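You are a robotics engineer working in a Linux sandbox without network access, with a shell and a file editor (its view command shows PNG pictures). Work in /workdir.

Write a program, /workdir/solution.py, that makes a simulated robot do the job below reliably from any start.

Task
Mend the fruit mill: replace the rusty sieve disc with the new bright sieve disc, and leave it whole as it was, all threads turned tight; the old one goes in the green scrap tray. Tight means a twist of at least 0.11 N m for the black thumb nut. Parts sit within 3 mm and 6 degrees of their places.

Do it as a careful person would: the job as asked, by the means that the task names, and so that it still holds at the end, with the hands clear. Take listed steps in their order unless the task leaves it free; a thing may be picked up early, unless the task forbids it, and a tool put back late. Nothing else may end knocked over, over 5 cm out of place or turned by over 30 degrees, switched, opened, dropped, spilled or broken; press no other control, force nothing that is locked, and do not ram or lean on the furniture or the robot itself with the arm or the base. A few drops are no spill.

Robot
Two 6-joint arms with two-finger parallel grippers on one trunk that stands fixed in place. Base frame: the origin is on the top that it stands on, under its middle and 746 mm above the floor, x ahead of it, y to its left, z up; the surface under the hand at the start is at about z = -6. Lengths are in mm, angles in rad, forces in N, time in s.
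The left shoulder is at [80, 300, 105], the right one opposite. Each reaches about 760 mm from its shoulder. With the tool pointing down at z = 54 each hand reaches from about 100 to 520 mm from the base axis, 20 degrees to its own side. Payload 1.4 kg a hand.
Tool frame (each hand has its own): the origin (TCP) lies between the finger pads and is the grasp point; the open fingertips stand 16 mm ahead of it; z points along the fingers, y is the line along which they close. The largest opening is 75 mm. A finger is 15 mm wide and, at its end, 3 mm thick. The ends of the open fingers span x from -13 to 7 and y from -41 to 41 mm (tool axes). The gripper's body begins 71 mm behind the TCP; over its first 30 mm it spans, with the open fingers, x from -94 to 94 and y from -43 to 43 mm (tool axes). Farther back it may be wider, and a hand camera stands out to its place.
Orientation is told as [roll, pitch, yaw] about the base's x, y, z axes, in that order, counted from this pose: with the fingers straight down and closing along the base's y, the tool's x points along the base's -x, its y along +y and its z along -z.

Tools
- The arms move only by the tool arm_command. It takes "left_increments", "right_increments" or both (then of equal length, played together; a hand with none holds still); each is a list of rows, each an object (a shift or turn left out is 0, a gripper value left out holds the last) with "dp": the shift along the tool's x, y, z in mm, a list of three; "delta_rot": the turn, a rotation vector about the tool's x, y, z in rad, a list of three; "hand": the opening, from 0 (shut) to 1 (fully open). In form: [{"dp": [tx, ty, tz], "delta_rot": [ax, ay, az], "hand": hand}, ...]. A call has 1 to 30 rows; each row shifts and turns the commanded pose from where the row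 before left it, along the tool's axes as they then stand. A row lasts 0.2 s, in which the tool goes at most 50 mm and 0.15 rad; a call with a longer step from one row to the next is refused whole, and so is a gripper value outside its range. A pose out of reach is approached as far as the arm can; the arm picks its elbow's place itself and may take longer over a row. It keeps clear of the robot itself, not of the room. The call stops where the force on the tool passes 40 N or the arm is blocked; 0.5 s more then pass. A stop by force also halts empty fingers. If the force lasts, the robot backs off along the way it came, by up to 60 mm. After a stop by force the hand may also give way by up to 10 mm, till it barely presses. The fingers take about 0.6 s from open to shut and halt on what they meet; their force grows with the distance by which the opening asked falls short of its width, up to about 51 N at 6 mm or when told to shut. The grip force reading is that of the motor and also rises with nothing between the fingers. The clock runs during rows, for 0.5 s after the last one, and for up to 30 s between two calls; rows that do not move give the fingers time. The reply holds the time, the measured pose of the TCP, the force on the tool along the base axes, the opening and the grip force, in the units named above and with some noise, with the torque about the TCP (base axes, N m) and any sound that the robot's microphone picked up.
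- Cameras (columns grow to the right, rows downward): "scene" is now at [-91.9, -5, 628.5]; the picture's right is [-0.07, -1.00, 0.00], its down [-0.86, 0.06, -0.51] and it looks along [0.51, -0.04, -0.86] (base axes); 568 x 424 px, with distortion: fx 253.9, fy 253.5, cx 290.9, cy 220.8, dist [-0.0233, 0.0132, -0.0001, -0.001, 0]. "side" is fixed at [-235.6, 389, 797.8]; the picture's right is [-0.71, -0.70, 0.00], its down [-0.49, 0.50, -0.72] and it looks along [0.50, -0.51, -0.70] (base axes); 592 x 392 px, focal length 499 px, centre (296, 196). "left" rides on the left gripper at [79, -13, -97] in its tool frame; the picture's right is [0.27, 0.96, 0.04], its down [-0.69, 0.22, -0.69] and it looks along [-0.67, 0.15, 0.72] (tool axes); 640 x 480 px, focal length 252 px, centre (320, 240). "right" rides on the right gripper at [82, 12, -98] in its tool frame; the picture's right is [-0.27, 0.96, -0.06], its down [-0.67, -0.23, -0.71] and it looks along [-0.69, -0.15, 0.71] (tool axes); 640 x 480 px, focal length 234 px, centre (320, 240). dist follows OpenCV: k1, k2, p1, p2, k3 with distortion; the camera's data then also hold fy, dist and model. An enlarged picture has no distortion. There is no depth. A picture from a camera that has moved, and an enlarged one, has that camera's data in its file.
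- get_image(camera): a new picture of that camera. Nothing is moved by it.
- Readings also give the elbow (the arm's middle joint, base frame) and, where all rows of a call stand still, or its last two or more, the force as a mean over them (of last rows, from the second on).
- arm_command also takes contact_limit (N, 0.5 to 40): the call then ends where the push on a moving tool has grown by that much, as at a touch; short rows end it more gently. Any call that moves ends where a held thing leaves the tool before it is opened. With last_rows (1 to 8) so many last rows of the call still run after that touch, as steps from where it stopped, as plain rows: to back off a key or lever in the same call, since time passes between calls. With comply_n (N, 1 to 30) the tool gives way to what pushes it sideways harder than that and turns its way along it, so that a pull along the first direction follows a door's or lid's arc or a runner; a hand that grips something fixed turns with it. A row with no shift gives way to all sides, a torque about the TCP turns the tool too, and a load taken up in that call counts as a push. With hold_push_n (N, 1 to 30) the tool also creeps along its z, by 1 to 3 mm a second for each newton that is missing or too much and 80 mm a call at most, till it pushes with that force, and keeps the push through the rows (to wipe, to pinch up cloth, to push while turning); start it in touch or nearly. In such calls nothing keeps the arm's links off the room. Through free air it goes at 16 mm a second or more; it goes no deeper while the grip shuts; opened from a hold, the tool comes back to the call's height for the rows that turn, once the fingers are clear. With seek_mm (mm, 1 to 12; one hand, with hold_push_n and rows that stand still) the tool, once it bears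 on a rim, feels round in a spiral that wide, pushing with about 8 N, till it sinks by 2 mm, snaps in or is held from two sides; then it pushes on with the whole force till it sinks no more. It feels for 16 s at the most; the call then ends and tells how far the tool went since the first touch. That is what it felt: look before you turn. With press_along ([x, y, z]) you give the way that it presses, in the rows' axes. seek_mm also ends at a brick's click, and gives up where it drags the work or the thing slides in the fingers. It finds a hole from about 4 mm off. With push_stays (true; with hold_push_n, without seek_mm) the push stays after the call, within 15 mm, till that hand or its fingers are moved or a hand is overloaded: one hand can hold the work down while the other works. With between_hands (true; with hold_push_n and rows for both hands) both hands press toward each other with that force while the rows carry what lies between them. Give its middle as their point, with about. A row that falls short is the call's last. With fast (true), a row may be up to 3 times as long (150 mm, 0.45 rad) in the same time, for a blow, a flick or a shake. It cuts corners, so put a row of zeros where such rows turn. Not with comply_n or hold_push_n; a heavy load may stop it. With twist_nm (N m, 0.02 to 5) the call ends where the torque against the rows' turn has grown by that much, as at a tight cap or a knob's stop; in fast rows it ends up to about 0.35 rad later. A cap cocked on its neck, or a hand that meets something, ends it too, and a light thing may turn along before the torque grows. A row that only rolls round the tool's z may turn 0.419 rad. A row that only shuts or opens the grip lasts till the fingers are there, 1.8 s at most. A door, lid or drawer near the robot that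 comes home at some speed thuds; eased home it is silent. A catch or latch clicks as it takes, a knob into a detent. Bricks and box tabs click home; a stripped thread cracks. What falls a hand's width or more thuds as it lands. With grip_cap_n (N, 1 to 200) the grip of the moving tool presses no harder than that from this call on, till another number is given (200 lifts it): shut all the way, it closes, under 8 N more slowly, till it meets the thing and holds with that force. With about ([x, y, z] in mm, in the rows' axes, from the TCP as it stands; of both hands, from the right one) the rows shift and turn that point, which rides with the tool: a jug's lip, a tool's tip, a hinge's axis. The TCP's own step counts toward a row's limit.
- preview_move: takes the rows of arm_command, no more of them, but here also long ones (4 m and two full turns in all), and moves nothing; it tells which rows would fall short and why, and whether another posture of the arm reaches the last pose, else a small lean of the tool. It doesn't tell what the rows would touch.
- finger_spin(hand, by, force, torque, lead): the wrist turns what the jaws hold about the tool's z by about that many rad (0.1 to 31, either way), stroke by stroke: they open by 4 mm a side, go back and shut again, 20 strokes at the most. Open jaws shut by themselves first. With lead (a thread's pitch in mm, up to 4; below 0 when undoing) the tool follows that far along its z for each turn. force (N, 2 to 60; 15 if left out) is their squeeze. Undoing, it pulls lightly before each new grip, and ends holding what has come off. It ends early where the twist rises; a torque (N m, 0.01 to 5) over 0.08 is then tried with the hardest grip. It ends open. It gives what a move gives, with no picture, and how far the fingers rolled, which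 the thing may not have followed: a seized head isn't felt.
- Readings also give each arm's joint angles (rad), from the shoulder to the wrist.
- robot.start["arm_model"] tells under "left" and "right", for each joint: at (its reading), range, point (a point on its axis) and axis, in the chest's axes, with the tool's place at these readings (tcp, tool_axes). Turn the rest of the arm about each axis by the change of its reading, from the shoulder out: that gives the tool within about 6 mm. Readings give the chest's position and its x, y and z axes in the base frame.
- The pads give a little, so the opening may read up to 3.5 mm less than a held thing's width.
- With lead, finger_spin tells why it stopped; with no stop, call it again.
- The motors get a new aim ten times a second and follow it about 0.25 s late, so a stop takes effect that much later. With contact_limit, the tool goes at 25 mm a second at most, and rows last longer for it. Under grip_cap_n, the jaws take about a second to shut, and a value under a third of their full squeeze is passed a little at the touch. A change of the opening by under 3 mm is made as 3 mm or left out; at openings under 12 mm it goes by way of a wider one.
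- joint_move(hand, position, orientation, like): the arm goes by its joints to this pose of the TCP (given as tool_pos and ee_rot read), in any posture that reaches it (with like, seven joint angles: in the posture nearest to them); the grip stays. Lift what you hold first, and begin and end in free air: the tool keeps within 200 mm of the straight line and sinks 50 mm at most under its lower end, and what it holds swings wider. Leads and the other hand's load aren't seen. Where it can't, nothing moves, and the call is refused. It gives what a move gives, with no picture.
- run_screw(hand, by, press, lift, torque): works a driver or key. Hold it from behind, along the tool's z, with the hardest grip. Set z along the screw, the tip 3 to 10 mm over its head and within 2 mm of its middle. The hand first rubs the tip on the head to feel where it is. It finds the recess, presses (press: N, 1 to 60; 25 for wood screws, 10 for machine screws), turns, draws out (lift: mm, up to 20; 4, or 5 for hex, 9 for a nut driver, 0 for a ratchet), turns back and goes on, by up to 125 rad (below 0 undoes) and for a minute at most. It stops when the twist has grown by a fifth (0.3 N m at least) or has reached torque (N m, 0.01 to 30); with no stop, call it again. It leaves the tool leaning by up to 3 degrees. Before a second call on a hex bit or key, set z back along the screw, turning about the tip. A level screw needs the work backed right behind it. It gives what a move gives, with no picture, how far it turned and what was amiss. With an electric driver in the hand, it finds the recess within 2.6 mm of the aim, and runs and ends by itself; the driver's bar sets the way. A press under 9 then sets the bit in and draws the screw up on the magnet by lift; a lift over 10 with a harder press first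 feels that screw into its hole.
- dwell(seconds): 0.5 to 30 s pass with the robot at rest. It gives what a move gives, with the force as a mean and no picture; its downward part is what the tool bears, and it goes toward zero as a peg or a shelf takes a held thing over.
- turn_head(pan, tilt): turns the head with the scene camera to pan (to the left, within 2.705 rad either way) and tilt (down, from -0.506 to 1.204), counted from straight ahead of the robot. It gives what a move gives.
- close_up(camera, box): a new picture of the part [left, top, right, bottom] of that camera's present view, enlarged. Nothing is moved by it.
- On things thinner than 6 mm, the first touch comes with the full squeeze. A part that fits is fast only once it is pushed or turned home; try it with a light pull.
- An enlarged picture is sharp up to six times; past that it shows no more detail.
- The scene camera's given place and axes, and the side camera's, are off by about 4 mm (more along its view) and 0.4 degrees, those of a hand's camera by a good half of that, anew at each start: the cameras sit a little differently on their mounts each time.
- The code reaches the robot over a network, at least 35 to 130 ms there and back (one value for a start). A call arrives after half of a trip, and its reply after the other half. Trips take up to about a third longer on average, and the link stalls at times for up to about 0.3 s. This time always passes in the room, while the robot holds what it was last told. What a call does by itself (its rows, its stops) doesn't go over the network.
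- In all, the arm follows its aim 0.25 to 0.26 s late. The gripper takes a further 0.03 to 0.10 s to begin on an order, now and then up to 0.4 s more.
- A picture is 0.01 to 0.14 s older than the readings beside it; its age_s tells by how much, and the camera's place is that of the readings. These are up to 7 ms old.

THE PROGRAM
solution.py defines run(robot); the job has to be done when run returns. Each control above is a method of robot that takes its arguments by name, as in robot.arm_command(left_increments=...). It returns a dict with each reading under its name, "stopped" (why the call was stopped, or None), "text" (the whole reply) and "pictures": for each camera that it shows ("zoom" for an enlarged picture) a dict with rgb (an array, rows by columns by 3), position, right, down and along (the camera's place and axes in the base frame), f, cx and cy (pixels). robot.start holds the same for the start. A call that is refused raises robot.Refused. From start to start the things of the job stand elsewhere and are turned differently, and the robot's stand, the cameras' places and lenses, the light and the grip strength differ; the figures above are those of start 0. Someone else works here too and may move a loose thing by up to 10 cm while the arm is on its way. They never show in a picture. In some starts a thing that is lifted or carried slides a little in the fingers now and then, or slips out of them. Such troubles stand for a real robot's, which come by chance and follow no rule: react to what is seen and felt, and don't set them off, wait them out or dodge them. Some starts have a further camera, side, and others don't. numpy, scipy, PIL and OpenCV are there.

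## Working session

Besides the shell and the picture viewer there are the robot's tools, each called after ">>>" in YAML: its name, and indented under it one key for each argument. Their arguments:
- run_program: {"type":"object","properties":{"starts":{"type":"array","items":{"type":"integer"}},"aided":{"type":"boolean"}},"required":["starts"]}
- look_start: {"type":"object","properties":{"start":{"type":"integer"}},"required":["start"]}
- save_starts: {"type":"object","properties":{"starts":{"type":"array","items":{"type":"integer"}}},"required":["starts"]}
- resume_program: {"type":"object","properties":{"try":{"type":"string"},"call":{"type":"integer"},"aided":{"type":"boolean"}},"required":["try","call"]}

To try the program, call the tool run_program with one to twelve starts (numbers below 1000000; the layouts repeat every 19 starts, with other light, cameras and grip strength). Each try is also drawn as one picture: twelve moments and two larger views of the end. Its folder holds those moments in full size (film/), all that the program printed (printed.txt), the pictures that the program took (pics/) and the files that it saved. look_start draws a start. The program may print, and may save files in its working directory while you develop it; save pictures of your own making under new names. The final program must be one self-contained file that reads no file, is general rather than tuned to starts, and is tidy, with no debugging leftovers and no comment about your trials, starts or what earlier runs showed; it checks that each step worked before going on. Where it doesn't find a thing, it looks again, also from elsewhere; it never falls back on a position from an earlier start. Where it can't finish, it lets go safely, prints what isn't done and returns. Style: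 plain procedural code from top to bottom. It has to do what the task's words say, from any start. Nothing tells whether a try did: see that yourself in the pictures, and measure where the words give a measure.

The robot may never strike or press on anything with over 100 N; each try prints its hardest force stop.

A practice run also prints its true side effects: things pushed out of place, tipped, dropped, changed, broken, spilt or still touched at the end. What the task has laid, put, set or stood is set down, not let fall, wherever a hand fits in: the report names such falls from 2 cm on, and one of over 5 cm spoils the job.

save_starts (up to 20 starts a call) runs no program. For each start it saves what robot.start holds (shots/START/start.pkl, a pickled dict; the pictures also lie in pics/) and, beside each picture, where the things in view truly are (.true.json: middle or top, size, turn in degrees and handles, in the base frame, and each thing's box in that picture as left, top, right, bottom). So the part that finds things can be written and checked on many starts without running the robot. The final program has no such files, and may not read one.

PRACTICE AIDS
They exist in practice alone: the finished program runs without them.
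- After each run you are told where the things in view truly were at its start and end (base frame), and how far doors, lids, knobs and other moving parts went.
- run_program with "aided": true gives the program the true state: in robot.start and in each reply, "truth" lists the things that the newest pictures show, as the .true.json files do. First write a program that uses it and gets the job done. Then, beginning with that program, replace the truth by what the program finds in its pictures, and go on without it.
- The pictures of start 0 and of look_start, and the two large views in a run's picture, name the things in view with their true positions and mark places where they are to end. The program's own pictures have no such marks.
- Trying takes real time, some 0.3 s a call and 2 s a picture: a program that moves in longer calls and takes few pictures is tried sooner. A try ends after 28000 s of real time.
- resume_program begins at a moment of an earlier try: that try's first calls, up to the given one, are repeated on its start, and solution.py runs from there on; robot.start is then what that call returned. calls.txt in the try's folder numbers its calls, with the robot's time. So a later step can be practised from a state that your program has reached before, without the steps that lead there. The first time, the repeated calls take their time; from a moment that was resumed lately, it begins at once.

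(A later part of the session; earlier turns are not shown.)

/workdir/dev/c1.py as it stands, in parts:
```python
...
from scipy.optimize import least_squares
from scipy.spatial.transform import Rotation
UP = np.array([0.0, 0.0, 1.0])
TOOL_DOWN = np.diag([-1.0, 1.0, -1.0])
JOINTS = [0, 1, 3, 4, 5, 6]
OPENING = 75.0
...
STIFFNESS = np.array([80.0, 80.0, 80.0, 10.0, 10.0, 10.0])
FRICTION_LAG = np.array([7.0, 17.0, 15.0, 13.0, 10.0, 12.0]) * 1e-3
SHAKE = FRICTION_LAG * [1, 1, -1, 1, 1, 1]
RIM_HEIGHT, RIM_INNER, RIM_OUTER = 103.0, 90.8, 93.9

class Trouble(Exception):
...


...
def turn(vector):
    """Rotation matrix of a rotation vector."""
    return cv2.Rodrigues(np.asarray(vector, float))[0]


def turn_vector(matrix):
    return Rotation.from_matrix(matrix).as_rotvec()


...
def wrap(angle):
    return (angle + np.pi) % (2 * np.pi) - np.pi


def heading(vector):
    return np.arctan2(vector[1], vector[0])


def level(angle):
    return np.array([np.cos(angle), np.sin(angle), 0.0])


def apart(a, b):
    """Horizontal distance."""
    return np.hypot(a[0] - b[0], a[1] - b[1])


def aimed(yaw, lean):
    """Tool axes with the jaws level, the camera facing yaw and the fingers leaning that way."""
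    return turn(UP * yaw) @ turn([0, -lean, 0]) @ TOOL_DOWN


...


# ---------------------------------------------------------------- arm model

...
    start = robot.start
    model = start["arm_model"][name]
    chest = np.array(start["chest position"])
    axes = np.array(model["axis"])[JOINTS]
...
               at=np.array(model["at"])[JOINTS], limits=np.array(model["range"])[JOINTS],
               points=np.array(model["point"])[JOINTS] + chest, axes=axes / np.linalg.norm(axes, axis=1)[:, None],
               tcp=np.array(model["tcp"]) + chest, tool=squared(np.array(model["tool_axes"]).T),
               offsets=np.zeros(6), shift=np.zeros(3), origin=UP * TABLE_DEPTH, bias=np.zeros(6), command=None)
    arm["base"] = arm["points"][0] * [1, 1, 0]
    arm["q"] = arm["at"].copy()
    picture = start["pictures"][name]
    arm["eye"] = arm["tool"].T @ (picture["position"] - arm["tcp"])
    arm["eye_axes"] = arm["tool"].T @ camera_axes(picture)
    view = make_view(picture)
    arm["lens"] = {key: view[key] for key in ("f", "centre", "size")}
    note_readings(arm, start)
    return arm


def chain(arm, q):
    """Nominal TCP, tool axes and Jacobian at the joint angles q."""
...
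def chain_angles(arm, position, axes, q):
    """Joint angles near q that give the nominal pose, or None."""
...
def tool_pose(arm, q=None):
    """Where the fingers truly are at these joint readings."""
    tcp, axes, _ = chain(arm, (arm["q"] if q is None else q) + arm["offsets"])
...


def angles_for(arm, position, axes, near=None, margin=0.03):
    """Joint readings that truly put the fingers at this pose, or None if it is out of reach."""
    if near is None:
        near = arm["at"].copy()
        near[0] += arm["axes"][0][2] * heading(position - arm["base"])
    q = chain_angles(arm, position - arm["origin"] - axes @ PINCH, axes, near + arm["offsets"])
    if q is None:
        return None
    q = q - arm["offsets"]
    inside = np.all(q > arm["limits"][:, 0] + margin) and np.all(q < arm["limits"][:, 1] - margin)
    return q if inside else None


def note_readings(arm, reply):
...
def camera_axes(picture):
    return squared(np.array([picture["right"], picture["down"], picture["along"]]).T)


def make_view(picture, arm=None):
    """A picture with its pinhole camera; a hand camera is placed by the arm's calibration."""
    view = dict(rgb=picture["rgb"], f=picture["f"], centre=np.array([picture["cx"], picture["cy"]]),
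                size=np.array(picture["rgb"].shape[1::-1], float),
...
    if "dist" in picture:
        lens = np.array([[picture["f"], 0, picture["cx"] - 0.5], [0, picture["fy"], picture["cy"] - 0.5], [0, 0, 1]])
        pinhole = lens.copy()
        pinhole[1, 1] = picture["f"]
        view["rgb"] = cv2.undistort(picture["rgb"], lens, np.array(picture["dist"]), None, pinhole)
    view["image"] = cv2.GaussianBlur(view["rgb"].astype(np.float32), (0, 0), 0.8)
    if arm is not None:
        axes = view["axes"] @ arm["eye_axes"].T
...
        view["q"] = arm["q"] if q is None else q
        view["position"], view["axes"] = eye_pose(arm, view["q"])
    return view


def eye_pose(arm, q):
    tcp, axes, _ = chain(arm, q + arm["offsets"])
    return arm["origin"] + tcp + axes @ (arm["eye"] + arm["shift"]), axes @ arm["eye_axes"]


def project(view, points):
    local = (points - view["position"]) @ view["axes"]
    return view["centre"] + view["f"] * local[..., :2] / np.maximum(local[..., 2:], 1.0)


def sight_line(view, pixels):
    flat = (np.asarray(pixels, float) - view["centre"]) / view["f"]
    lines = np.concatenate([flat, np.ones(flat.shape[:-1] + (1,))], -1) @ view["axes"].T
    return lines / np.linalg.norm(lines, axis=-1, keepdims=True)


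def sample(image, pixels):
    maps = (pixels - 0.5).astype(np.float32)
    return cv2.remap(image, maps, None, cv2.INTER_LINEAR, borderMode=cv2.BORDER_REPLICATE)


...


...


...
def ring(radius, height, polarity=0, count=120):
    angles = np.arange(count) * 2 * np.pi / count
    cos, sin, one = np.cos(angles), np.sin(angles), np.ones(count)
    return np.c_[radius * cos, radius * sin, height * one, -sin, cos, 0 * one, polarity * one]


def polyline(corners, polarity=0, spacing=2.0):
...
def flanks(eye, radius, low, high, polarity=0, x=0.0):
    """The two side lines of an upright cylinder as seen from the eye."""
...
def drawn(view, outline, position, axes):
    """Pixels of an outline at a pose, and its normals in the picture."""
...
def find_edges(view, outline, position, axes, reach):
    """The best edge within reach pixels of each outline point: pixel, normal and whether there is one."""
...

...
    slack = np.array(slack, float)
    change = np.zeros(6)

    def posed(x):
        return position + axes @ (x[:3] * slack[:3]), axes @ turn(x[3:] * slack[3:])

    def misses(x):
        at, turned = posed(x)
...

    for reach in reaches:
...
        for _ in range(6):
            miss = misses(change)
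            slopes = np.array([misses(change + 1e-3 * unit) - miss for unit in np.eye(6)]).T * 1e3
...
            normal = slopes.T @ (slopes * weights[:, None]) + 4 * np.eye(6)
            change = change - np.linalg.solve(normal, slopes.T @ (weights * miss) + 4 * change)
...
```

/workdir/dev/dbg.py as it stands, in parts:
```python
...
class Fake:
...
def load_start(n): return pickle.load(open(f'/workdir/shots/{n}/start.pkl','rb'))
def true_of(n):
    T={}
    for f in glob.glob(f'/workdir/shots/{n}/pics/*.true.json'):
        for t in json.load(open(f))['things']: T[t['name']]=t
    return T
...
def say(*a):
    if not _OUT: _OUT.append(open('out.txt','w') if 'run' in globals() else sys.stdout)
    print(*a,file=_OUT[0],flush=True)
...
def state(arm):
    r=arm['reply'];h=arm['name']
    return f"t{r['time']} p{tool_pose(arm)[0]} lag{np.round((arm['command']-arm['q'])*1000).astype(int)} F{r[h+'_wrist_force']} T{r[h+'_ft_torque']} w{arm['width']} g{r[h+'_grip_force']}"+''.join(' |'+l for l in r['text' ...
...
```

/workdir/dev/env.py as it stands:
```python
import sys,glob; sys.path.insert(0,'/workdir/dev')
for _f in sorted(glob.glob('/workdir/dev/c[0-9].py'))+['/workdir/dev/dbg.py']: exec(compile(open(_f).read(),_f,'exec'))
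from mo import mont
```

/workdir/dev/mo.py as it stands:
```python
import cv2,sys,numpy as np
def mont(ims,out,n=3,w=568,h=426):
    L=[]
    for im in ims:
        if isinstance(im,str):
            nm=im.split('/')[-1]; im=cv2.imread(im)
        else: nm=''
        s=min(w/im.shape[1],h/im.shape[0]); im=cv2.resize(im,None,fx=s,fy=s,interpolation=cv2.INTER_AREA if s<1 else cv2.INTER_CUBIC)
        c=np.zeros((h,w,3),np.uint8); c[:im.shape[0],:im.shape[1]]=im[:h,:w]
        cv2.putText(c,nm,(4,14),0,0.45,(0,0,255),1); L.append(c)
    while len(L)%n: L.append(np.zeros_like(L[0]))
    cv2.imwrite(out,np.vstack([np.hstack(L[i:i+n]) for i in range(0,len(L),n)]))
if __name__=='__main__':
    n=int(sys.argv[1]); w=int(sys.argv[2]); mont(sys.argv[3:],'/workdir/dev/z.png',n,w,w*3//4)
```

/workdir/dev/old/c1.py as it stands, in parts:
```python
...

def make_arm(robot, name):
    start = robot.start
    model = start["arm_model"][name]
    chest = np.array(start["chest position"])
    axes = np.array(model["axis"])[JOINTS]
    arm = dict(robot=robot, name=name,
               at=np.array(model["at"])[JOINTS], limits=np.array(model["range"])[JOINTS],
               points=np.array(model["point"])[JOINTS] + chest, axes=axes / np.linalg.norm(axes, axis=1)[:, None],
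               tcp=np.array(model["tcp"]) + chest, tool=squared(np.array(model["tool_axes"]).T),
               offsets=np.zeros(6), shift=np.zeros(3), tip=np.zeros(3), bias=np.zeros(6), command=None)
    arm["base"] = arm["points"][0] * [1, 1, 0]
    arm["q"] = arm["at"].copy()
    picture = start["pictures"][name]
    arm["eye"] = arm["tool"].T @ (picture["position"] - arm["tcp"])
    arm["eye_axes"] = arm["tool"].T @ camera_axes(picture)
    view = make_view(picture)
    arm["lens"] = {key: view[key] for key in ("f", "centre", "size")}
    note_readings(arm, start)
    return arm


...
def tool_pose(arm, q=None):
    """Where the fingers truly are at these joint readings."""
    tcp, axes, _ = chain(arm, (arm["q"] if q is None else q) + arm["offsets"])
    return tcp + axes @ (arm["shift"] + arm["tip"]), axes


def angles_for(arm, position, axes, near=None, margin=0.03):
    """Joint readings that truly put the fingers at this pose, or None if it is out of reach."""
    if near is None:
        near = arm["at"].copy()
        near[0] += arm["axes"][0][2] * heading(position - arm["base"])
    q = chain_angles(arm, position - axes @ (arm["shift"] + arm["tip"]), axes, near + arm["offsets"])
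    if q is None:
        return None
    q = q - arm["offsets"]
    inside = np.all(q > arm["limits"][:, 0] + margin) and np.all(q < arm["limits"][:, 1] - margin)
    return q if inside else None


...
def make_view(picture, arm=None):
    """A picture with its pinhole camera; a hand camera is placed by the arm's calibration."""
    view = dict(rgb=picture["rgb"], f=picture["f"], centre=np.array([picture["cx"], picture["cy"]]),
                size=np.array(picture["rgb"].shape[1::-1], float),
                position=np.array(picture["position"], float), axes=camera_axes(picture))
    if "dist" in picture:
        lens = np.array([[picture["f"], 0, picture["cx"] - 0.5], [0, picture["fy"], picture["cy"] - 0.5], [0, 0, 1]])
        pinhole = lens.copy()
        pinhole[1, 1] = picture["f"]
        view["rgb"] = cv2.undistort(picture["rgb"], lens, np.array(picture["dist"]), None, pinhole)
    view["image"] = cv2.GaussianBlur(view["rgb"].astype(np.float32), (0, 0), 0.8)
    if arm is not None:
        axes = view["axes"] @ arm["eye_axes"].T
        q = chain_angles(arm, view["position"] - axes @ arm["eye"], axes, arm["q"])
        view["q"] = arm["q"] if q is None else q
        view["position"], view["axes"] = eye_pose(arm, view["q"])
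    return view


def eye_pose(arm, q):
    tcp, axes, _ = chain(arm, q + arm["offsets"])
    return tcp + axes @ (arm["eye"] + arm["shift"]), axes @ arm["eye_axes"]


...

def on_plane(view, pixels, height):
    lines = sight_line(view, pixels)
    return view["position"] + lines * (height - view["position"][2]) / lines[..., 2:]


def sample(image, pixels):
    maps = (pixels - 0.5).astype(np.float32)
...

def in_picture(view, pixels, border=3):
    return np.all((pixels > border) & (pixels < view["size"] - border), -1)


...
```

```bash
cd /workdir; mkdir -p dev/old; cp dev/c[123].py dev/old/; python3 - <<'EOF'
s=open('dev/c1.py').read()
s=s.replace('''OPENING = 75.0
''','''OPENING = 75.0
PINCH = np.array([0.0, 0.0, 11.6])
TABLE_DEPTH = 6.0
CLEAR = 190.0
''')
s=s.replace('''class Trouble(Exception):
    pass
''','''class Trouble(Exception):
    """A step did not work."""
''')
s=s.replace("shift=np.zeros(3), tip=np.zeros(3), bias","shift=np.zeros(3), origin=UP * TABLE_DEPTH, bias")
s=s.replace('''return tcp + axes @ (arm["shift"] + arm["tip"]), axes''','''return arm["origin"] + tcp + axes @ PINCH, axes''')
s=s.replace('''position - axes @ (arm["shift"] + arm["tip"]), axes''','''position - arm["origin"] - axes @ PINCH, axes''')
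s=s.replace('''return tcp + axes @ (arm["eye"] + arm["shift"])''','''return arm["origin"] + tcp + axes @ (arm["eye"] + arm["shift"])''')
s=s.replace('''position=np.array(picture["position"], float), axes=camera_axes(picture))''','''position=picture["position"] + UP * TABLE_DEPTH, axes=camera_axes(picture),
                hidden=np.zeros(picture["rgb"].shape[:2], np.uint8))''')
s=s.replace('''q = chain_angles(arm, view["position"] - axes @ arm["eye"], axes, arm["q"])''','''q = chain_angles(arm, picture["position"] - axes @ arm["eye"], axes, arm["q"])''')
s=s.replace('''def in_picture(view, pixels, border=3):
    return np.all((pixels > border) & (pixels < view["size"] - border), -1)
''','''def hide(view, points):
    """Leave out of account the part of a picture that the hull of these points covers."""
    hull = cv2.convexHull(np.clip(project(view, points), -5000, 5000).astype(np.int32))
    cv2.fillConvexPoly(view["hidden"], hull, 1)
    cv2.polylines(view["hidden"], [hull], True, 1, 5)


def in_picture(view, pixels):
    inside = np.all((pixels > 3) & (pixels < view["size"] - 3), -1)
    cells = (pixels * inside[..., None]).astype(int)
    return inside & (view["hidden"][cells[..., 1], cells[..., 0]] == 0)
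''')
s=s.replace('''def on_plane(view, pixels, height):
    lines = sight_line(view, pixels)
    return view["position"] + lines * (height - view["position"][2]) / lines[..., 2:]


''','')
s=s.replace('''

# ---------------------------------------------------------------- arm model''','''

def aim_of(axes):
    """The yaw and lean of tool axes."""
    yaw = wrap(heading(axes[:, 1]) - np.pi / 2)
    return yaw, np.arcsin(axes[:, 2] @ level(yaw))


# ---------------------------------------------------------------- arm model''')
a=s.index('def fit_outline')
s=s[:a]+'''def fit_outline(view, outline, position, axes, reaches, slack):
    """Move an outline onto the edges in a view. slack is how far each of the pose's six figures
    (mm and rad, in the thing's own axes) may be off. Gives the pose and the number of matched points."""
    slack = np.array(slack, float)
    change = np.zeros(6)

    def posed(x):
        return position + axes @ (x[:3] * slack[:3]), axes @ turn(x[3:] * slack[3:])

    def misses(x):
        at, turned = posed(x)
        return ((project(view, outline[:, :3] @ turned.T + at) - edges) * normals).sum(1)[found]

    for reach in reaches:
        edges, normals, found = find_edges(view, outline, *posed(change), reach)
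        for _ in range(6):
            miss = misses(change)
            slopes = np.array([misses(change + 1e-3 * unit) - miss for unit in np.eye(6)]).T * 1e3
            weights = 1 / ((reach / 5) ** 2 + miss ** 2)
            normal = slopes.T @ (slopes * weights[:, None]) + 4 * np.eye(6)
            change = change - np.linalg.solve(normal, slopes.T @ (weights * miss) + 4 * change)
    return (*posed(change), np.sum(np.abs(misses(change)) < 0.4 * reaches[-1]))
'''
open('dev/c1.py','w').write(s)
EOF
cat > dev/c2.py <<'EOF'


# ---------------------------------------------------------------- motion

def jump(arm, q):
    """A move by the joints, after which it is known exactly where the command stands."""
    position, axes, _ = chain(arm, q)
    angles = Rotation.from_matrix(axes @ TOOL_DOWN).as_euler("xyz")
    note_readings(arm, arm["robot"].joint_move(hand=arm["name"], position=position.tolist(), orientation=angles.tolist()))
    arm["command"] = q.copy()


def play(arm, commands, width=None, **options):
    """Run the arm through commanded joint angles; width is the opening asked from the first row on."""
    rows, last = [], arm["command"]
    position, axes, _ = chain(arm, last)
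    for command in commands:
        command = np.clip(command, arm["limits"][:, 0] + 0.002, arm["limits"][:, 1] - 0.002)
        goal, goal_axes, _ = chain(arm, command)
        parts = int(max(np.linalg.norm(goal - position) / 40, np.linalg.norm(turn_vector(axes.T @ goal_axes)) / 0.145)) + 1
        for k in range(1, parts + 1):
            to, to_axes, _ = chain(arm, last + (command - last) * k / parts)
            rows.append({"dp": (axes.T @ (to - position)).tolist(), "delta_rot": turn_vector(axes.T @ to_axes).tolist()})
            position, axes = to, to_axes
        last = command
    if width is not None:
        rows[0]["hand"] = float(np.clip(width / OPENING, 0, 1))
    for first in range(0, len(rows), 30):
        reply = arm["robot"].arm_command(**{arm["name"] + "_increments": rows[first:first + 30]}, **options)
        note_readings(arm, reply)
        if reply["stopped"] or "out of reach" in reply["text"]:
            say('STOP', reply["stopped"], [l for l in reply["text"].split('\n') if ':' not in l[:24] or 'reach' in l], state(arm))
            arm["command"] = arm["q"].copy()
            jump(arm, arm["q"])
            raise Trouble(f"the {arm['name']} arm was stopped: {reply['stopped'] or 'out of reach'}")
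    arm["command"] = last


def joint_path(arm, poses):
    path, q = [], arm["q"]
    for position, axes in poses:
        q = angles_for(arm, position, axes, q, margin=-0.03)
        if q is None:
            raise Trouble(f"the {arm['name']} hand cannot reach {np.round(position)}")
        path.append(q)
    return path


def spring_wind(arm, q, force):
    """How far the command must lead the joints for the fingers to exert this force."""
    return chain(arm, q)[2][:3].T @ np.asarray(force, float) / 1000 / STIFFNESS


def follow(arm, poses, force=(0, 0, 0), shake=0.0, **options):
    """Pass through true poses, one a row, leading each joint by its friction or shaking it loose."""
    path = joint_path(arm, poses)
    commands = []
    for k, (before, q) in enumerate(zip([arm["q"]] + path, path)):
        if shake:
            lead = shake * SHAKE * (-1) ** k
        else:
            lead = 0.85 * FRICTION_LAG * np.clip((q - before) / 0.001, -1, 1)
        commands.append(q + arm["bias"] + lead + spring_wind(arm, q, force))
    play(arm, commands + [commands[-1] - lead * (2 if shake else 0), commands[-1] - lead], **options)


def glide(arm, position, axes, step=10.0, **options):
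    """Go in a straight line, step mm a row."""
    here, here_axes = tool_pose(arm)
    swing = turn_vector(axes @ here_axes.T)
    count = int(max(np.linalg.norm(position - here) / step, np.linalg.norm(swing) / 0.1)) + 1
    parts = np.arange(1, count + 1) / count
    follow(arm, [(here + (position - here) * s, turn(swing * s) @ here_axes) for s in parts], **options)


def pivot(arm, middle, angle, climb=0.0, step=0.125, **options):
    """Turn the hand about the upright through middle, step rad a row."""
    here, axes = tool_pose(arm)
    count = int(abs(angle) / step) + 1
    swings = [(s, turn(UP * angle * s)) for s in np.arange(1, count + 1) / count]
    follow(arm, [(middle + swing @ (here - middle) + UP * climb * s, swing @ axes) for s, swing in swings], **options)


def settle(arm, position, axes, tolerance=1.0, tries=3):
    """Come to rest at a pose in free air by shaking the joints ever more gently, and learn how far they sag."""
    q = joint_path(arm, [(position, axes)])[0]
    for _ in range(tries):
        rest = q + arm["bias"]
        play(arm, [rest + SHAKE * size * (-1) ** k for k, size in enumerate(np.linspace(2.2, 0.8, 12))] + [rest])
        short = q - arm["q"]
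        arm["bias"] = np.clip(arm["bias"] + short * np.clip(np.abs(short) / 0.012, 0.4, 0.9), -0.025, 0.025)
        miss = tool_pose(arm)[0] - position
        if np.hypot(miss[0], miss[1]) < tolerance and abs(miss[2]) < 1.5 * tolerance:
            break
    say('   settled', _, miss, np.round(arm['bias'] * 1000))


def grip(arm, width, cap=200):
    """Set the opening, or shut with at most cap newtons."""
    play(arm, [arm["command"]], width=width, grip_cap_n=cap)


def relax(arm):
    """Take back whatever push the arm exerts."""
    play(arm, [arm["q"] + arm["bias"]])


def travel(arm, position, axes, **options):
    """Swing by the joints to a pose; both ends must be clear above the work."""
    q = angles_for(arm, position, axes, margin=0.0)
    if q is None:
        raise Trouble(f"the {arm['name']} hand cannot reach {np.round(position)}")
    start = arm["command"]
    count = int(np.abs(q - start).max() / 0.09) + 2
    eased = 0.5 - 0.5 * np.cos(np.pi * np.arange(1, count + 1) / count)
    play(arm, [start + (q + arm["bias"] - start) * s for s in eased], **options)


# ---------------------------------------------------------------- choosing postures

def facing(arm, position):
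    return heading(position - arm["base"])


def gap_to_mill(mill, points):
    """Horizontal distance from the bowl and its handle."""
    away = (points - mill["position"])[..., :2]
    way = level(mill["handle"])[:2]
    beside = away - np.clip(away @ way, 0, 170)[..., None] * way
    return np.minimum(np.linalg.norm(away, axis=-1) - 105, np.linalg.norm(beside, axis=-1) - 15)


def hand_fits(arm, position, axes):
    """Whether the hand can take this pose without meeting the robot or the mill."""
    mill = arm["mill"]
    eye = position + axes @ (arm["eye"] - PINCH)
    if eye[2] < 210 and (apart(eye, arm["base"]) < 140 or apart(position, arm["base"]) < 155):
        return False
    beside_mill = position[2] < 150 and apart(position, mill["position"]) > 60
    for part, radius in ((eye, 25), (position + axes @ [-15, 0, -85], 60), (position + axes @ [-60, 0, -85], 60)):
        if np.hypot(part[0], part[1]) < 35 + radius or (beside_mill and gap_to_mill(mill, part) < radius):
            return False
    return angles_for(arm, position, axes, margin=0.06) is not None


def find_stance(arm, positions, leans, yaw=None):
    """The yaw nearest to the given one and the least lean with which the hand fits at all these places, or None."""
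    ahead = facing(arm, positions[0])
    wished = 0.0 if yaw is None else wrap(yaw - ahead)
    choices = [(wished + swing, lean) for swing in 0.2 * np.arange(-16, 17) if abs(wished + swing) < 2.0
               for lean in np.arange(leans[0], leans[-1] + 0.001, 0.04)]
    for swing, lean in sorted(choices, key=lambda choice: abs(choice[0] - wished) + 2 * choice[1]):
        if all(hand_fits(arm, position, aimed(ahead + swing, lean)) for position in positions):
            return ahead + swing, lean
    return None


def stance(arm, positions, leans, yaw=None):
    found = find_stance(arm, positions, leans, yaw)
    if found is None:
        raise Trouble(f"the {arm['name']} hand cannot reach {np.round(positions[0])}")
    return found


def pose_above(arm, position, yaw=None, lean=0.15):
    top = position * [1, 1, 0] + UP * CLEAR
    return top, aimed(*stance(arm, [top], (lean, max(lean, 1.0)), yaw))


def rise(arm):
    """Go straight up, clear of everything."""
    position, axes = tool_pose(arm)
    if position[2] < CLEAR - 12:
        glide(arm, *pose_above(arm, position, *aim_of(axes)), step=18)


def go_above(arm, position, yaw=None, lean=0.15, **options):
    rise(arm)
    travel(arm, *pose_above(arm, position, yaw, lean), **options)


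def overlook(arm, place, **options):
    """Stand so that the hand's camera sees the table around a place."""
    distance = np.clip(apart(place, arm["base"]) - 80, 140, 400)
    go_above(arm, arm["base"] + level(facing(arm, place)) * distance, **options)


def resting_pose(arm):
    bearing = 0.9 * np.sign(arm["base"][1])
    return arm["base"] + level(bearing) * 220 + UP * 210, aimed(bearing, 0.3)


def park(arm):
    rise(arm)
    travel(arm, *resting_pose(arm))
EOF
cat > dev/c3.py <<'EOF'


# ---------------------------------------------------------------- recognising the parts

POST_TOP = 126.0
HOLE_RINGS = np.array([18.0, 26.0, 34.0, 42.0, 50.0])
NUT_RADIUS, NUT_HEIGHT = 14.2, 14.0
PADDLE = np.array([[-14.2, -12.6, -1.4], [-50.2, -20.2, -9.0], [-52.2, 20.3, 9.3], [-12.9, 12.3, 9.3]])
KNOB = np.array([66.3, 0.0, 70.0])
BENCH = np.array([300.0, 0.0, 0.0])
LEVEL = np.eye(3)


def flattened(view, position, axes, span, step):
    """The picture laid on a plane: a grid of points, their log colours, and which of them are in view."""
    line = np.arange(-span, span + step / 2, step)
    points = position + line[None, :, None] * axes[:, 0] + line[:, None, None] * axes[:, 1]
    pixels = project(view, points)
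    ahead = (points - view["position"]) @ view["axes"][:, 2] > 20
    return points, np.log(sample(view["image"], pixels) + 10), in_picture(view, pixels) & ahead


def radii(span, step):
    line = np.arange(-span, span + step / 2, step)
    return np.hypot(line[None, :], line[:, None])


def filtered(image, pattern):
    return cv2.filter2D(image.astype(np.float32), -1, pattern.astype(np.float32), borderType=cv2.BORDER_CONSTANT)


def best_point(points, scores):
    return points.reshape(-1, 3)[scores.argmax()]


def spot_mill(view, near, span):
    """Roughly where a picture shows the bowl's rim: how well, and the mill's foot point."""
    points, colours, visible = flattened(view, near + UP * RIM_HEIGHT, LEVEL, span + 100, 2.0)
    slopes = np.array(np.gradient(cv2.GaussianBlur(colours.mean(2), (0, 0), 1.2)))
    slopes *= visible / (np.hypot(*slopes) + 0.02)
    radius = radii(100, 2.0)
    band = np.abs(radius - RIM_INNER + 2) < 3
    scores = sum(filtered(slope, band * way / band.sum()) for slope, way in zip(slopes, np.gradient(radius, 2.0)))
    return scores.max(), best_point(points, scores) - UP * RIM_HEIGHT


def likely_poses(view, outline, position, span):
    """Poses at which a level outline lies on strong edges, from a search over its bearing and distance."""
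    shade = cv2.GaussianBlur(np.log(view["image"].mean(2) + 15), (0, 0), 2.5)
    slopes = np.dstack([cv2.Sobel(shade, cv2.CV_32F, 1, 0), cv2.Sobel(shade, cv2.CV_32F, 0, 1)]) * 12
    angles = np.arange(-span, span + 1e-6, 4.0 / view["f"])
    grid = np.stack(np.meshgrid(angles, angles, [0]), -1).reshape(-1, 3)
    swings = Rotation.from_rotvec(grid @ view["axes"].T).as_matrix()
    found = []
    for farther in np.linspace(-0.65 * span, 0.65 * span, 7):
        at = (position - view["position"]) * (1 + farther)
        normals = drawn(view, outline, at + view["position"], LEVEL)[1]
        points = np.einsum("kij,nj->kni", swings, outline[:, :3] + at) + view["position"]
        scores = np.clip((sample(slopes, project(view, points)) * normals).sum(2), -1, 3).mean(1)
        best = scores.argmax()
        found.append((scores[best], swings[best] @ at + view["position"], swings[best]))
    return [entry[1:] for entry in sorted(found, key=lambda entry: -entry[0])[:4]]


def fit_rim(view, middle, span, tilt):
    """The middle and axes of the bowl's rim, or None. span and tilt are how far the camera's aim may be off."""
    inner, outer = ring(RIM_INNER, 0, 1), ring(RIM_OUTER, 0)
    slack = [20, 20, 20, tilt, tilt, 0]
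    fits = []
    for position, axes in [(middle, LEVEL)] + likely_poses(view, inner, middle, span):
        position, axes, _ = fit_outline(view, inner, position, axes if tilt > span / 2 else LEVEL, (12, 8, 6, 4), slack)
        fits.append(fit_outline(view, np.vstack([inner, outer]), position, axes, (3, 2), slack))
    position, axes, count = max(fits, key=lambda fit: fit[2])
    visible = in_picture(view, drawn(view, inner, position, axes)[0]).sum()
    view['n'] = count, visible
    return (position, axes) if count >= max(40, visible) else None


def redness(view, points):
    pixels = project(view, points)
    colours = np.log(sample(view["image"], pixels[None])[0] + 10)
    return (colours[:, 0] - colours[:, 1] > 0.65) * (colours[:, 1] - colours[:, 2] < 0.3) * in_picture(view, pixels)


def red_bearing(views, middle, radius):
    """In which direction from a point something red stands at this distance."""
    circle = ring(radius, 0, count=180)[:, :3]
    votes = sum(redness(view, circle + middle + view["drift"]).astype(float) for view in views)
    if votes.max() == 0:
        raise Trouble("the mill's red grips are not to be seen")
    return heading(circle[gaussian_filter1d(votes, 4, mode="wrap").argmax()])


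def dark_spots(view, position, axes, span, step, rusty):
    """The grid on a plane, where it shows holes in rusty or in bright metal, and the exact pixels of these."""
    points, colours, visible = flattened(view, position, axes, span, step)
    shade = cv2.GaussianBlur(colours[..., 0], (0, 0), 1.3 / step) * (1.3 / step) ** 2 / 4
    xx, xy, yy = (cv2.Sobel(shade, cv2.CV_32F, 2 - k, k) for k in range(3))
    depth = (xx + yy) / 2 - np.hypot((xx - yy) / 2, xy)
    window = np.ones((2 * int(2.5 / step) + 1,) * 2, np.uint8)
    spots = (depth == cv2.dilate(depth, window)) & (depth > 0.025) & (depth > 0.2 * (xx + yy)) & visible
    spots &= (cv2.GaussianBlur(colours[..., 0] - colours[..., 1], (0, 0), 3 / step) > 0.25) == rusty
    weights = np.maximum(depth, 0).astype(float) ** 2 + 1e-9
    middles = cv2.blur(points * weights[..., None], window.shape)[spots] / cv2.blur(weights, window.shape)[spots, None]
    return points, spots, project(view, middles)


def fit_holes(view, pixels, position, axes):
    """The pose of a disc's plate that puts these pixels on its rings of holes, and how many lie there."""
    lines = sight_line(view, pixels)

    def posed(x):
        return position + x[:3], axes @ turn([x[3] / 100, x[4] / 100, 0])

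    def misses(x):
        at, turned = posed(x)
        eye, rays = (view["position"] - at) @ turned, lines @ turned
        radius = np.linalg.norm(eye - rays * eye[2] / rays[:, 2:], axis=1)
        return np.r_[radius - HOLE_RINGS[np.abs(radius[:, None] - HOLE_RINGS).argmin(1)], x / 50]

    x = np.zeros(5)
    for scale in (1.5, 0.4):
        x = least_squares(misses, x, loss="cauchy", f_scale=scale, max_nfev=20).x
    return (*posed(x), np.sum(np.abs(misses(x)[:-5]) < 0.4))


def fit_disc(view, disc, span):
    """The pose of a sieve disc's plate near where it is thought to be, or None."""
    radius = radii(54, 1.0)
    pattern = np.cos(2 * np.pi * (radius - HOLE_RINGS[0]) / 8) * (np.abs(radius - 34) < 20)
    axes = disc["axes"]
    for higher in (0, -5, 5, -10, 10):
        points, spots, pixels = dark_spots(view, disc["position"] + axes[:, 2] * higher, axes, span + 55, 1.0, disc["rusty"])
        votes = filtered(spots, pattern)
        view['n'] = votes.max(),
        if votes.max() >= 12:
            pose = fit_holes(view, pixels, best_point(points, votes), axes)[:2]
            pixels = dark_spots(view, *pose, 53, 0.5, disc["rusty"])[2]
            *pose, count = fit_holes(view, pixels, *pose)
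            view['n'] = count, len(pixels), higher
            if count >= max(35, 0.65 * len(pixels)):
                return pose
    return None


def fit_best(view, outline, starts, slack, share):
    """The best fit of an outline from several starting poses, if this share of it is matched."""
    pixel = np.linalg.norm(starts[0][0] - view["position"]) / view["f"]
    reaches = [max(2, round(size / pixel)) for size in (3.0, 2.0, 1.2, 0.6)]
    position, axes, count = max((fit_outline(view, outline, *start, reaches, slack) for start in starts), key=lambda fit: fit[2])
    visible = in_picture(view, drawn(view, outline, position, axes)[0]).sum()
    view['n'] = count, visible, len(outline); view['fit'] = outline, position, axes
    return (position, axes) if count >= share * max(visible, 0.4 * len(outline)) else None


def fit_nut(view, nut, span):
    """The pose of the thumb nut's lower face near where it is thought to be, or None."""
    position, axes = nut["position"], nut["axes"]
    if span > 10:
        points, colours, visible = flattened(view, position + UP * NUT_HEIGHT / 2, LEVEL, span + 30, 1.5)
        radius = radii(30, 1.5)
        core, halo = (radius < 12).astype(np.uint8), (np.abs(radius - 27) < 1.5).astype(np.uint8)
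        shade = colours[..., 0]
        scores = cv2.erode(np.where(visible, shade, 5.0), halo) - cv2.dilate(np.where(visible, shade, 9.0), core)
        scores = np.where(scores > 0.2, scores - filtered(shade, (radius < 20) / (radius < 20).sum()), -99)
        if scores.max() == -99:
            view['n'] = 'no blob'
            return None
        position = best_point(points, scores) - UP * NUT_HEIGHT / 2
    eye = (view["position"] - position) @ axes
    top, bottom = ring(NUT_RADIUS, NUT_HEIGHT, 1, 60), ring(NUT_RADIUS, 0, 1, 60)
    near = top[:, :2] @ eye[:2] > NUT_RADIUS ** 2
    outline = np.vstack([top[~near], bottom[near], flanks(eye, NUT_RADIUS, 1, 13, 1), ring(4.2, NUT_HEIGHT, 0, 16)])
    starts = [(position + axes[:, 2] * higher, axes) for higher in (0, -3, 3, -6)]
    return fit_best(view, outline, starts, [3, 3, 3] + [0.03 if nut["held"] else 0.005] * 2 + [0], 0.5)


def fit_crank(view, crank, span):
    """The pose of the lower end of the crank's sleeve, with x toward the knob, or None."""
    position, axes = crank["position"], crank["axes"]
    eye = (view["position"] - position) @ axes
    outline = np.vstack([polyline(PADDLE), polyline(PADDLE * [-1, -1, 1], spacing=4),
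                         polyline([[20, 6, 46], [55, 6, 46]], spacing=3), polyline([[20, -6, 46], [55, -6, 46]], spacing=3),
                         flanks(eye, 10.8, 58, 76, x=KNOB[0]), flanks(eye, 10, 12, 40),
                         ring(10, 62.5, 0, 30), ring(4.5, 62.5, 1, 14)])
    starts = [(position + axes[:, 2] * higher, axes @ turn(UP * yaw))
              for higher in np.arange(3, -span - 1, -3) for yaw in (0, -0.12, 0.12)]
    return fit_best(view, outline, starts, [3, 3, 3, 0.05, 0.05, 0.1], 0.45)


def table_colour(view):
    _, colours, visible = flattened(view, BENCH, LEVEL, 400, 10.0)
    return np.median(colours[visible], 0)


def spot_tray(views):
    """The middle of the green tray's floor, or None if the views show too little of it."""
    evidence = 0
    for view in views:
        points, colours, visible = flattened(view, BENCH + UP * 14, LEVEL, 640, 4.0)
        colours -= table_colour(view)
        green = colours[..., 1] - colours[..., 0] > 0.14
        evidence += visible * np.where(green, 2.0, -1.0 * (np.abs(colours.mean(2)) < 0.35))
    evidence = np.sign(evidence)
    scores = filtered(evidence, np.clip((110 - radii(112, 4.0)) / 35, 0, 1))
    say('tray', scores.max() * 16 / 170 ** 2, best_point(points, scores))
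    return best_point(points, scores) - UP * 10 if scores.max() * 4.0 ** 2 > 0.6 * 170 ** 2 else None


def bare_table(views):
    """A grid on the table, and how far each point is from anything that no view shows to be bare table."""
    bare = 0
    for view in views:
        points, colours, visible = flattened(view, BENCH, LEVEL, 680, 4.0)
        colours = cv2.GaussianBlur(colours - table_colour(view), (0, 0), 1.0)
        shade = colours.mean(2)
        plain = visible & (np.ptp(colours, axis=2) < 0.09) & (np.abs(shade + 0.08) < 0.3) & (np.hypot(*np.gradient(shade)) < 0.022)
        bare |= cv2.morphologyEx(plain.astype(np.uint8), cv2.MORPH_OPEN, (radii(36, 4.0) < 37).astype(np.uint8))
    return points, cv2.distanceTransform(bare, cv2.DIST_L2, 5) * 4.0


# ---------------------------------------------------------------- looking

FINGER = np.array([[8.0, 7.1, -22], [7.95, 2.5, 3.8], [7.2, 0, 4.3], [-3.45, 0, 4.2], [-20.0, 0, -15]])
FINGER_ROOT = np.array([[8, 0, -83], [8, 22, -83], [-70, 0, -60], [-70, 45, -60], [-80, 45, -83]])
HAND_BODY = np.array([[x, y, z] for x in (-94, 8) for y in (-46, 46) for z in (-80, -130)])


def around(position, radius, heights=(0,)):
    return np.vstack([ring(radius, height, count=16)[:, :3] + position for height in heights])


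def fixed_view(robot, camera):
    return make_view(robot.get_image(camera=camera)["pictures"][camera])


def close_view(arm, points):
    """A picture from the hand, enlarged to the given points."""
    position, axes = eye_pose(arm, arm["q"])
    size = arm["lens"]["size"]
    pixels = np.clip(project(dict(arm["lens"], position=position, axes=axes), points), 0, size)
    low, high = pixels.min(0), pixels.max(0)
    half = size / 2 * np.clip(((high - low + 16) / size).max(), 1 / 6, 1)
    middle = np.clip((low + high) / 2, half, size - half)
    box = np.round(np.r_[middle - half, middle + half]).astype(int)
    return make_view(arm["robot"].close_up(camera=arm["name"], box=box.tolist())["pictures"]["zoom"], arm)


def look(arm, points):
    """A close view in which the hand itself is left out of account."""
    view = close_view(arm, points)
    position, axes = tool_pose(arm, view["q"])
    finger = np.vstack([FINGER, FINGER_ROOT]) + [0, arm["width"] / 2, 0]
    for part in (finger, finger * [1, -1, 1], HAND_BODY):
        hide(view, part @ axes.T + position)
    return view


def look_past(arm, points):
    """A close view in which what the hand holds is left out of account too."""
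    view = look(arm, points)
    thing = arm["holds"]
    if thing:
        position, axes = pose_in_hand(arm)
        hide(view, around(np.zeros(3), thing["radius"], (-thing["below"], 10)) @ axes.T + position)
    return view


def pose_in_hand(arm, q=None):
    position, axes = tool_pose(arm, q)
    offset, turned = arm["holds"]["held"]
    return position + axes @ offset, axes @ turned


def note_hold(arm, thing, q=None):
    position, axes = tool_pose(arm, q)
    arm["holds"] = thing
    thing["held"] = (thing["position"] - position) @ axes, axes.T @ thing["axes"]


def sight(arm, thing, span):
    """Look for a thing within span of where it is thought to be, and note its pose if it is there."""
    held = arm["holds"] is thing
    if held:
        thing["position"], thing["axes"] = pose_in_hand(arm)
    view = look(arm, around(thing["position"], thing["radius"] + span, (-10, thing["height"])))
    seen = thing["fit"](view, thing, span)
    debug_sight(arm, thing, view, seen, span)
    if seen is None:
        return False
    thing["position"], thing["axes"] = seen
    if held:
        note_hold(arm, thing, view["q"])
    return True


def sight_mill(arm):
    """Note where the mill stands, as seen from the hand above it."""
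    mill = arm["mill"]
    middle = mill["position"] + UP * RIM_HEIGHT
    view = look_past(arm, around(middle, 105))
    seen = fit_rim(view, middle, 0.05, 0.004)
    say('   mill', view['n'], seen and seen[0] - middle)
    if seen is None:
        score, foot = spot_mill(look_past(arm, around(middle, 220)), mill["position"], 120)
        if score > 0.3:
            mill["position"] = foot
        raise Trouble("the mill is not where it was")
    mill["position"] = seen[0] - UP * RIM_HEIGHT


def lookouts(arm, first):
    """Places on the table that the arm can overlook, from the given one outward."""
    fan = [arm["base"] + level(bearing) * distance for distance, count in ((250, 5), (420, 7))
           for bearing in np.linspace(-1.3, 1.3, count)]
    return [first * [1, 1, 0]] + sorted(fan, key=lambda place: apart(place, first))


def seek(arm, thing):
    """Find a thing that lies on the table or on something flat."""
    last = thing["position"]
    for place in lookouts(arm, last):
        overlook(arm, place, width=OPENING)
        thing["position"], thing["axes"] = place + UP * (thing["below"] + 3), LEVEL
        if sight(arm, thing, 115):
            return
    thing["position"] = last
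    raise Trouble(f"the {thing['name']} is not to be found")


# ---------------------------------------------------------------- calibration

def find_fingers(arm):
    """Measure where the hand's camera sits, from where it sees the fingertips."""
    corners = FINGER + [0, arm["width"] / 2, 0]
    outline = np.vstack([polyline(corners, 1, 1.5), polyline(corners[::-1] * [1, -1, 1], 1, 1.5)])
    position, axes = tool_pose(arm)
    view = close_view(arm, np.vstack([outline[:, :3] - 6, outline[:, :3] + 6]) @ axes.T + position)
    position, axes = tool_pose(arm, view["q"])
    seen, _, count = fit_outline(view, outline, position, axes, (30, 20, 12, 8, 5, 3), [4, 4, 4, 0.002, 0.002, 0.002])
    say('fingers', (position - seen) @ axes, count / len(outline))
    if count < 0.6 * len(outline):
        return False
    arm["shift"] = arm["shift"] + (position - seen) @ axes
    return True


def survey_mill(arm):
    """Views of the mill from several postures, each with the rim's middle and axis in the camera's axes."""
    foot = arm["mill"]["position"]
    yaw = facing(arm, foot)
    views = []
    for back, side, height, roll in [(70, 0, 200, 0), (10, 40, 190, 0.8), (0, 0, 180, 1.3), (0, 0, 230, 0),
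                                     (0, 0, 180, 0), (10, -40, 190, -0.8), (0, 0, 180, -1.3)]:
        back += max(0, apart(foot, arm["base"]) - 380) * min(1, abs(roll))
        position = foot - level(yaw) * back + level(yaw + np.pi / 2) * side + UP * height
        found = find_stance(arm, [position], (0.15, 0.8), yaw + roll * (1 if back < 60 else 0.6))
        if found is None:
            continue
        travel(arm, position, aimed(*found))
        view = look(arm, around(foot + UP * RIM_HEIGHT, 115))
        seen = fit_rim(view, foot + UP * RIM_HEIGHT, 0.15, 0.1)
        say('survey', arm['name'], np.round([found[0] - yaw, found[1]], 2), view['n'])
        if seen is not None:
            view.update(drift=seen[0] - foot - UP * RIM_HEIGHT,
                        rim=(seen[0] - view["position"]) @ view["axes"], upright=seen[1][:, 2] @ view["axes"])
            views.append(view)
    if len(views) < 3:
        raise Trouble("the mill is not to be found")
    return views


def calibrate(arm, views):
    """Find the joint offsets and the place of the arm with which all views agree on the mill."""
    middle = arm["mill"]["position"] + UP * RIM_HEIGHT

    def misses(x):
        arm["offsets"], arm["origin"] = x[:6], x[6:] + UP * TABLE_DEPTH
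        rows = [x[:6] / [0.01, 0.01, 0.01, 0.06, 0.04, 0.06], x[6:] / 12]
        for view in views:
            position, axes = eye_pose(arm, view["q"])
            rows += [position + axes @ view["rim"] - middle, (axes @ view["upright"])[:2] * 250]
        return np.concatenate(rows)

    x = least_squares(misses, np.zeros(9), loss="soft_l1", f_scale=2.0, x_scale="jac").x
    say('calibrated', np.degrees(x[:6]), x[6:], np.abs(misses(x)).mean().round(2), np.abs(misses(x)).max().round(2))
    if np.median(np.abs(misses(x))) > 1.5:
        misses(np.zeros(9))
        raise Trouble("the views of the mill disagree")
EOF
sed -i 's/^from scipy.optimize/from scipy.ndimage import gaussian_filter1d\nfrom scipy.optimize/' dev/c1.py
sed -i 's/def make_arm(robot, name):/def make_arm(robot, name, mill):/; s/arm = dict(robot=robot, name=name,/arm = dict(robot=robot, name=name, mill=mill, holds=None,/' dev/c1.py
cat > dev/t10.py <<'EOF'
exec(open('/workdir/dev/env.py').read())
import time
ims=[]
for n in range(19):
    s=load_start(n); T=true_of(n); nut=np.array(T['black thumb nut']['centre']); yaw=np.radians(T['paddle crank']['yaw'])
    mill=dict(position=nut*[1,1,0],handle=yaw+np.pi); L,R=[make_arm(Fake(s),h,mill) for h in('left','right')]; f=mill['position']; t=time.time()
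    c=find_stance(L,[f+UP*170,f+UP*88],(.2,.75),yaw); ok=c and [hand_fits(L,f+UP*z,aimed(yaw,c[1])) for z in (113,88)]
    d=find_stance(R,[f+UP*147,f+UP*46],(.2,.4))
    print(n,round(apart(f,L['base'])),round(apart(f,R['base'])),'knob',round(wrap(yaw-facing(L,f)),2),c and np.round([c[0]-facing(L,f),c[1]],2),ok,'disc',d and np.round([d[0]-facing(R,f),d[1]],2),round(time.time()-t,2),end=' ')
    V=[make_view(s['pictures'][c]) for c in('scene','side')]
    p=spot_tray(V); print('   ',p is not None and p-T['scrap']['top'])
    P,D=bare_table(V); _,C,vis=flattened(V[0],BENCH,LEVEL,680,4.); im=((np.exp(C)-10)*vis[...,None]).astype(np.uint8)[:,:,::-1].copy(); im[D>0,0]=255
    ims.append(im.transpose(1,0,2)[::-1,::-1][40:290])
mont(ims,'dev/z.png',4,341,250)
EOF
python3 dev/t10.py | paste - -
```

```text
0 533 334 knob 0.09 [0.09 0.56] [True, True] disc [0.  0.2] 0.21 tray 0.85494196 [ 436. -364.   14.]	    [ 0. 10.  6.]
1 346 357 knob -1.01 [-1.01  0.2 ] [True, True] disc [0.  0.2] 0.01 tray 0.87312347 [ 420. -260.   14.]	    [1. 7. 4.]
2 410 331 knob -0.27 [-0.27  0.24] [True, True] disc [0.  0.2] 0.01 tray 0.84609306 [ 268. -356.   14.]	    [ 0. -1.  8.]
3 329 393 knob -1.84 [-1.24  0.28] [True, True] disc [0.  0.2] 0.03 tray 0.9060237 [ 268. -268.   14.]	    [-3.  3.  3.]
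4 373 403 knob -1.19 [-0.99  0.28] [True, True] disc [0.  0.2] 0.01 tray 0.82988644 [ 284. -264.   14.]	    [-6. -1.  6.]
5 412 366 knob -0.73 [-0.73  0.32] [True, True] disc [0.  0.2] 0.01 tray 0.72797656 [ 384. -332.   14.]	    [ 4. -3.  1.]
6 369 432 knob 0.18 [0.18 0.2 ] [True, True] disc [0.   0.24] 0.0 tray 0.9022357 [ 320. -224.   14.]	    [-7. 11.  6.]
7 392 328 knob 0.2 [0.2 0.2] [True, True] disc [0.  0.2] 0.0 tray 0.78219783 [ 340. -240.   14.]	    [1. 7. 6.]
8 452 350 knob -0.08 [-0.08  0.32] [True, True] disc [0.  0.2] 0.03 tray 0.80736434 [ 412. -280.   14.]	    [ 9. -5.  9.]
9 311 393 knob -0.28 [-0.28  0.2 ] [True, True] disc [0.  0.2] 0.0 tray 0.8150925 [ 336. -232.   14.]	    [ 2. -1.  6.]
10 393 380 knob -0.95 [-0.95  0.32] [True, True] disc [0.  0.2] 0.01 tray 0.8339501 [ 364. -240.   14.]	    [ 2. -2.  5.]
11 341 309 knob -0.43 [-0.43  0.2 ] [True, True] disc [0.  0.2] 0.0 tray 0.8489782 [ 228. -328.   14.]	    [-6.  9.  7.]
12 371 325 knob -0.49 [-0.49  0.2 ] [True, True] disc [0.  0.2] 0.0 tray 0.8342016 [ 252. -300.   14.]	    [ 4. -5.  2.]
13 380 335 knob -0.38 [-0.38  0.2 ] [True, True] disc [0.  0.2] 0.0 tray 0.875511 [ 312. -296.   14.]	    [ 5. -6.  2.]
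14 357 310 knob -0.31 [-0.31  0.2 ] [True, True] disc [0.  0.2] 0.0 tray 0.88162 [ 296. -232.   14.]	    [ 5. -3.  3.]
15 460 380 knob -0.13 [-0.13  0.36] [True, True] disc [0.  0.2] 0.05 tray 0.85903615 [ 388. -324.   14.]	    [-10.   4.  10.]
16 428 379 knob -0.66 [-0.66  0.32] [True, True] disc [0.  0.2] 0.01 tray 0.8375099 [ 300. -300.   14.]	    [0. 6. 8.]
17 347 413 knob -1.15 [-1.15  0.28] [True, True] disc [0.  0.2] 0.01 tray 0.8807443 [ 300. -268.   14.]	    [ 0. -1.  2.]
18 416 372 knob -1.06 [-1.06  0.44] [True, True] disc [0.  0.2] 0.02 tray 0.842118 [ 372. -312.   14.]	    [  0. -20.   4.]
```

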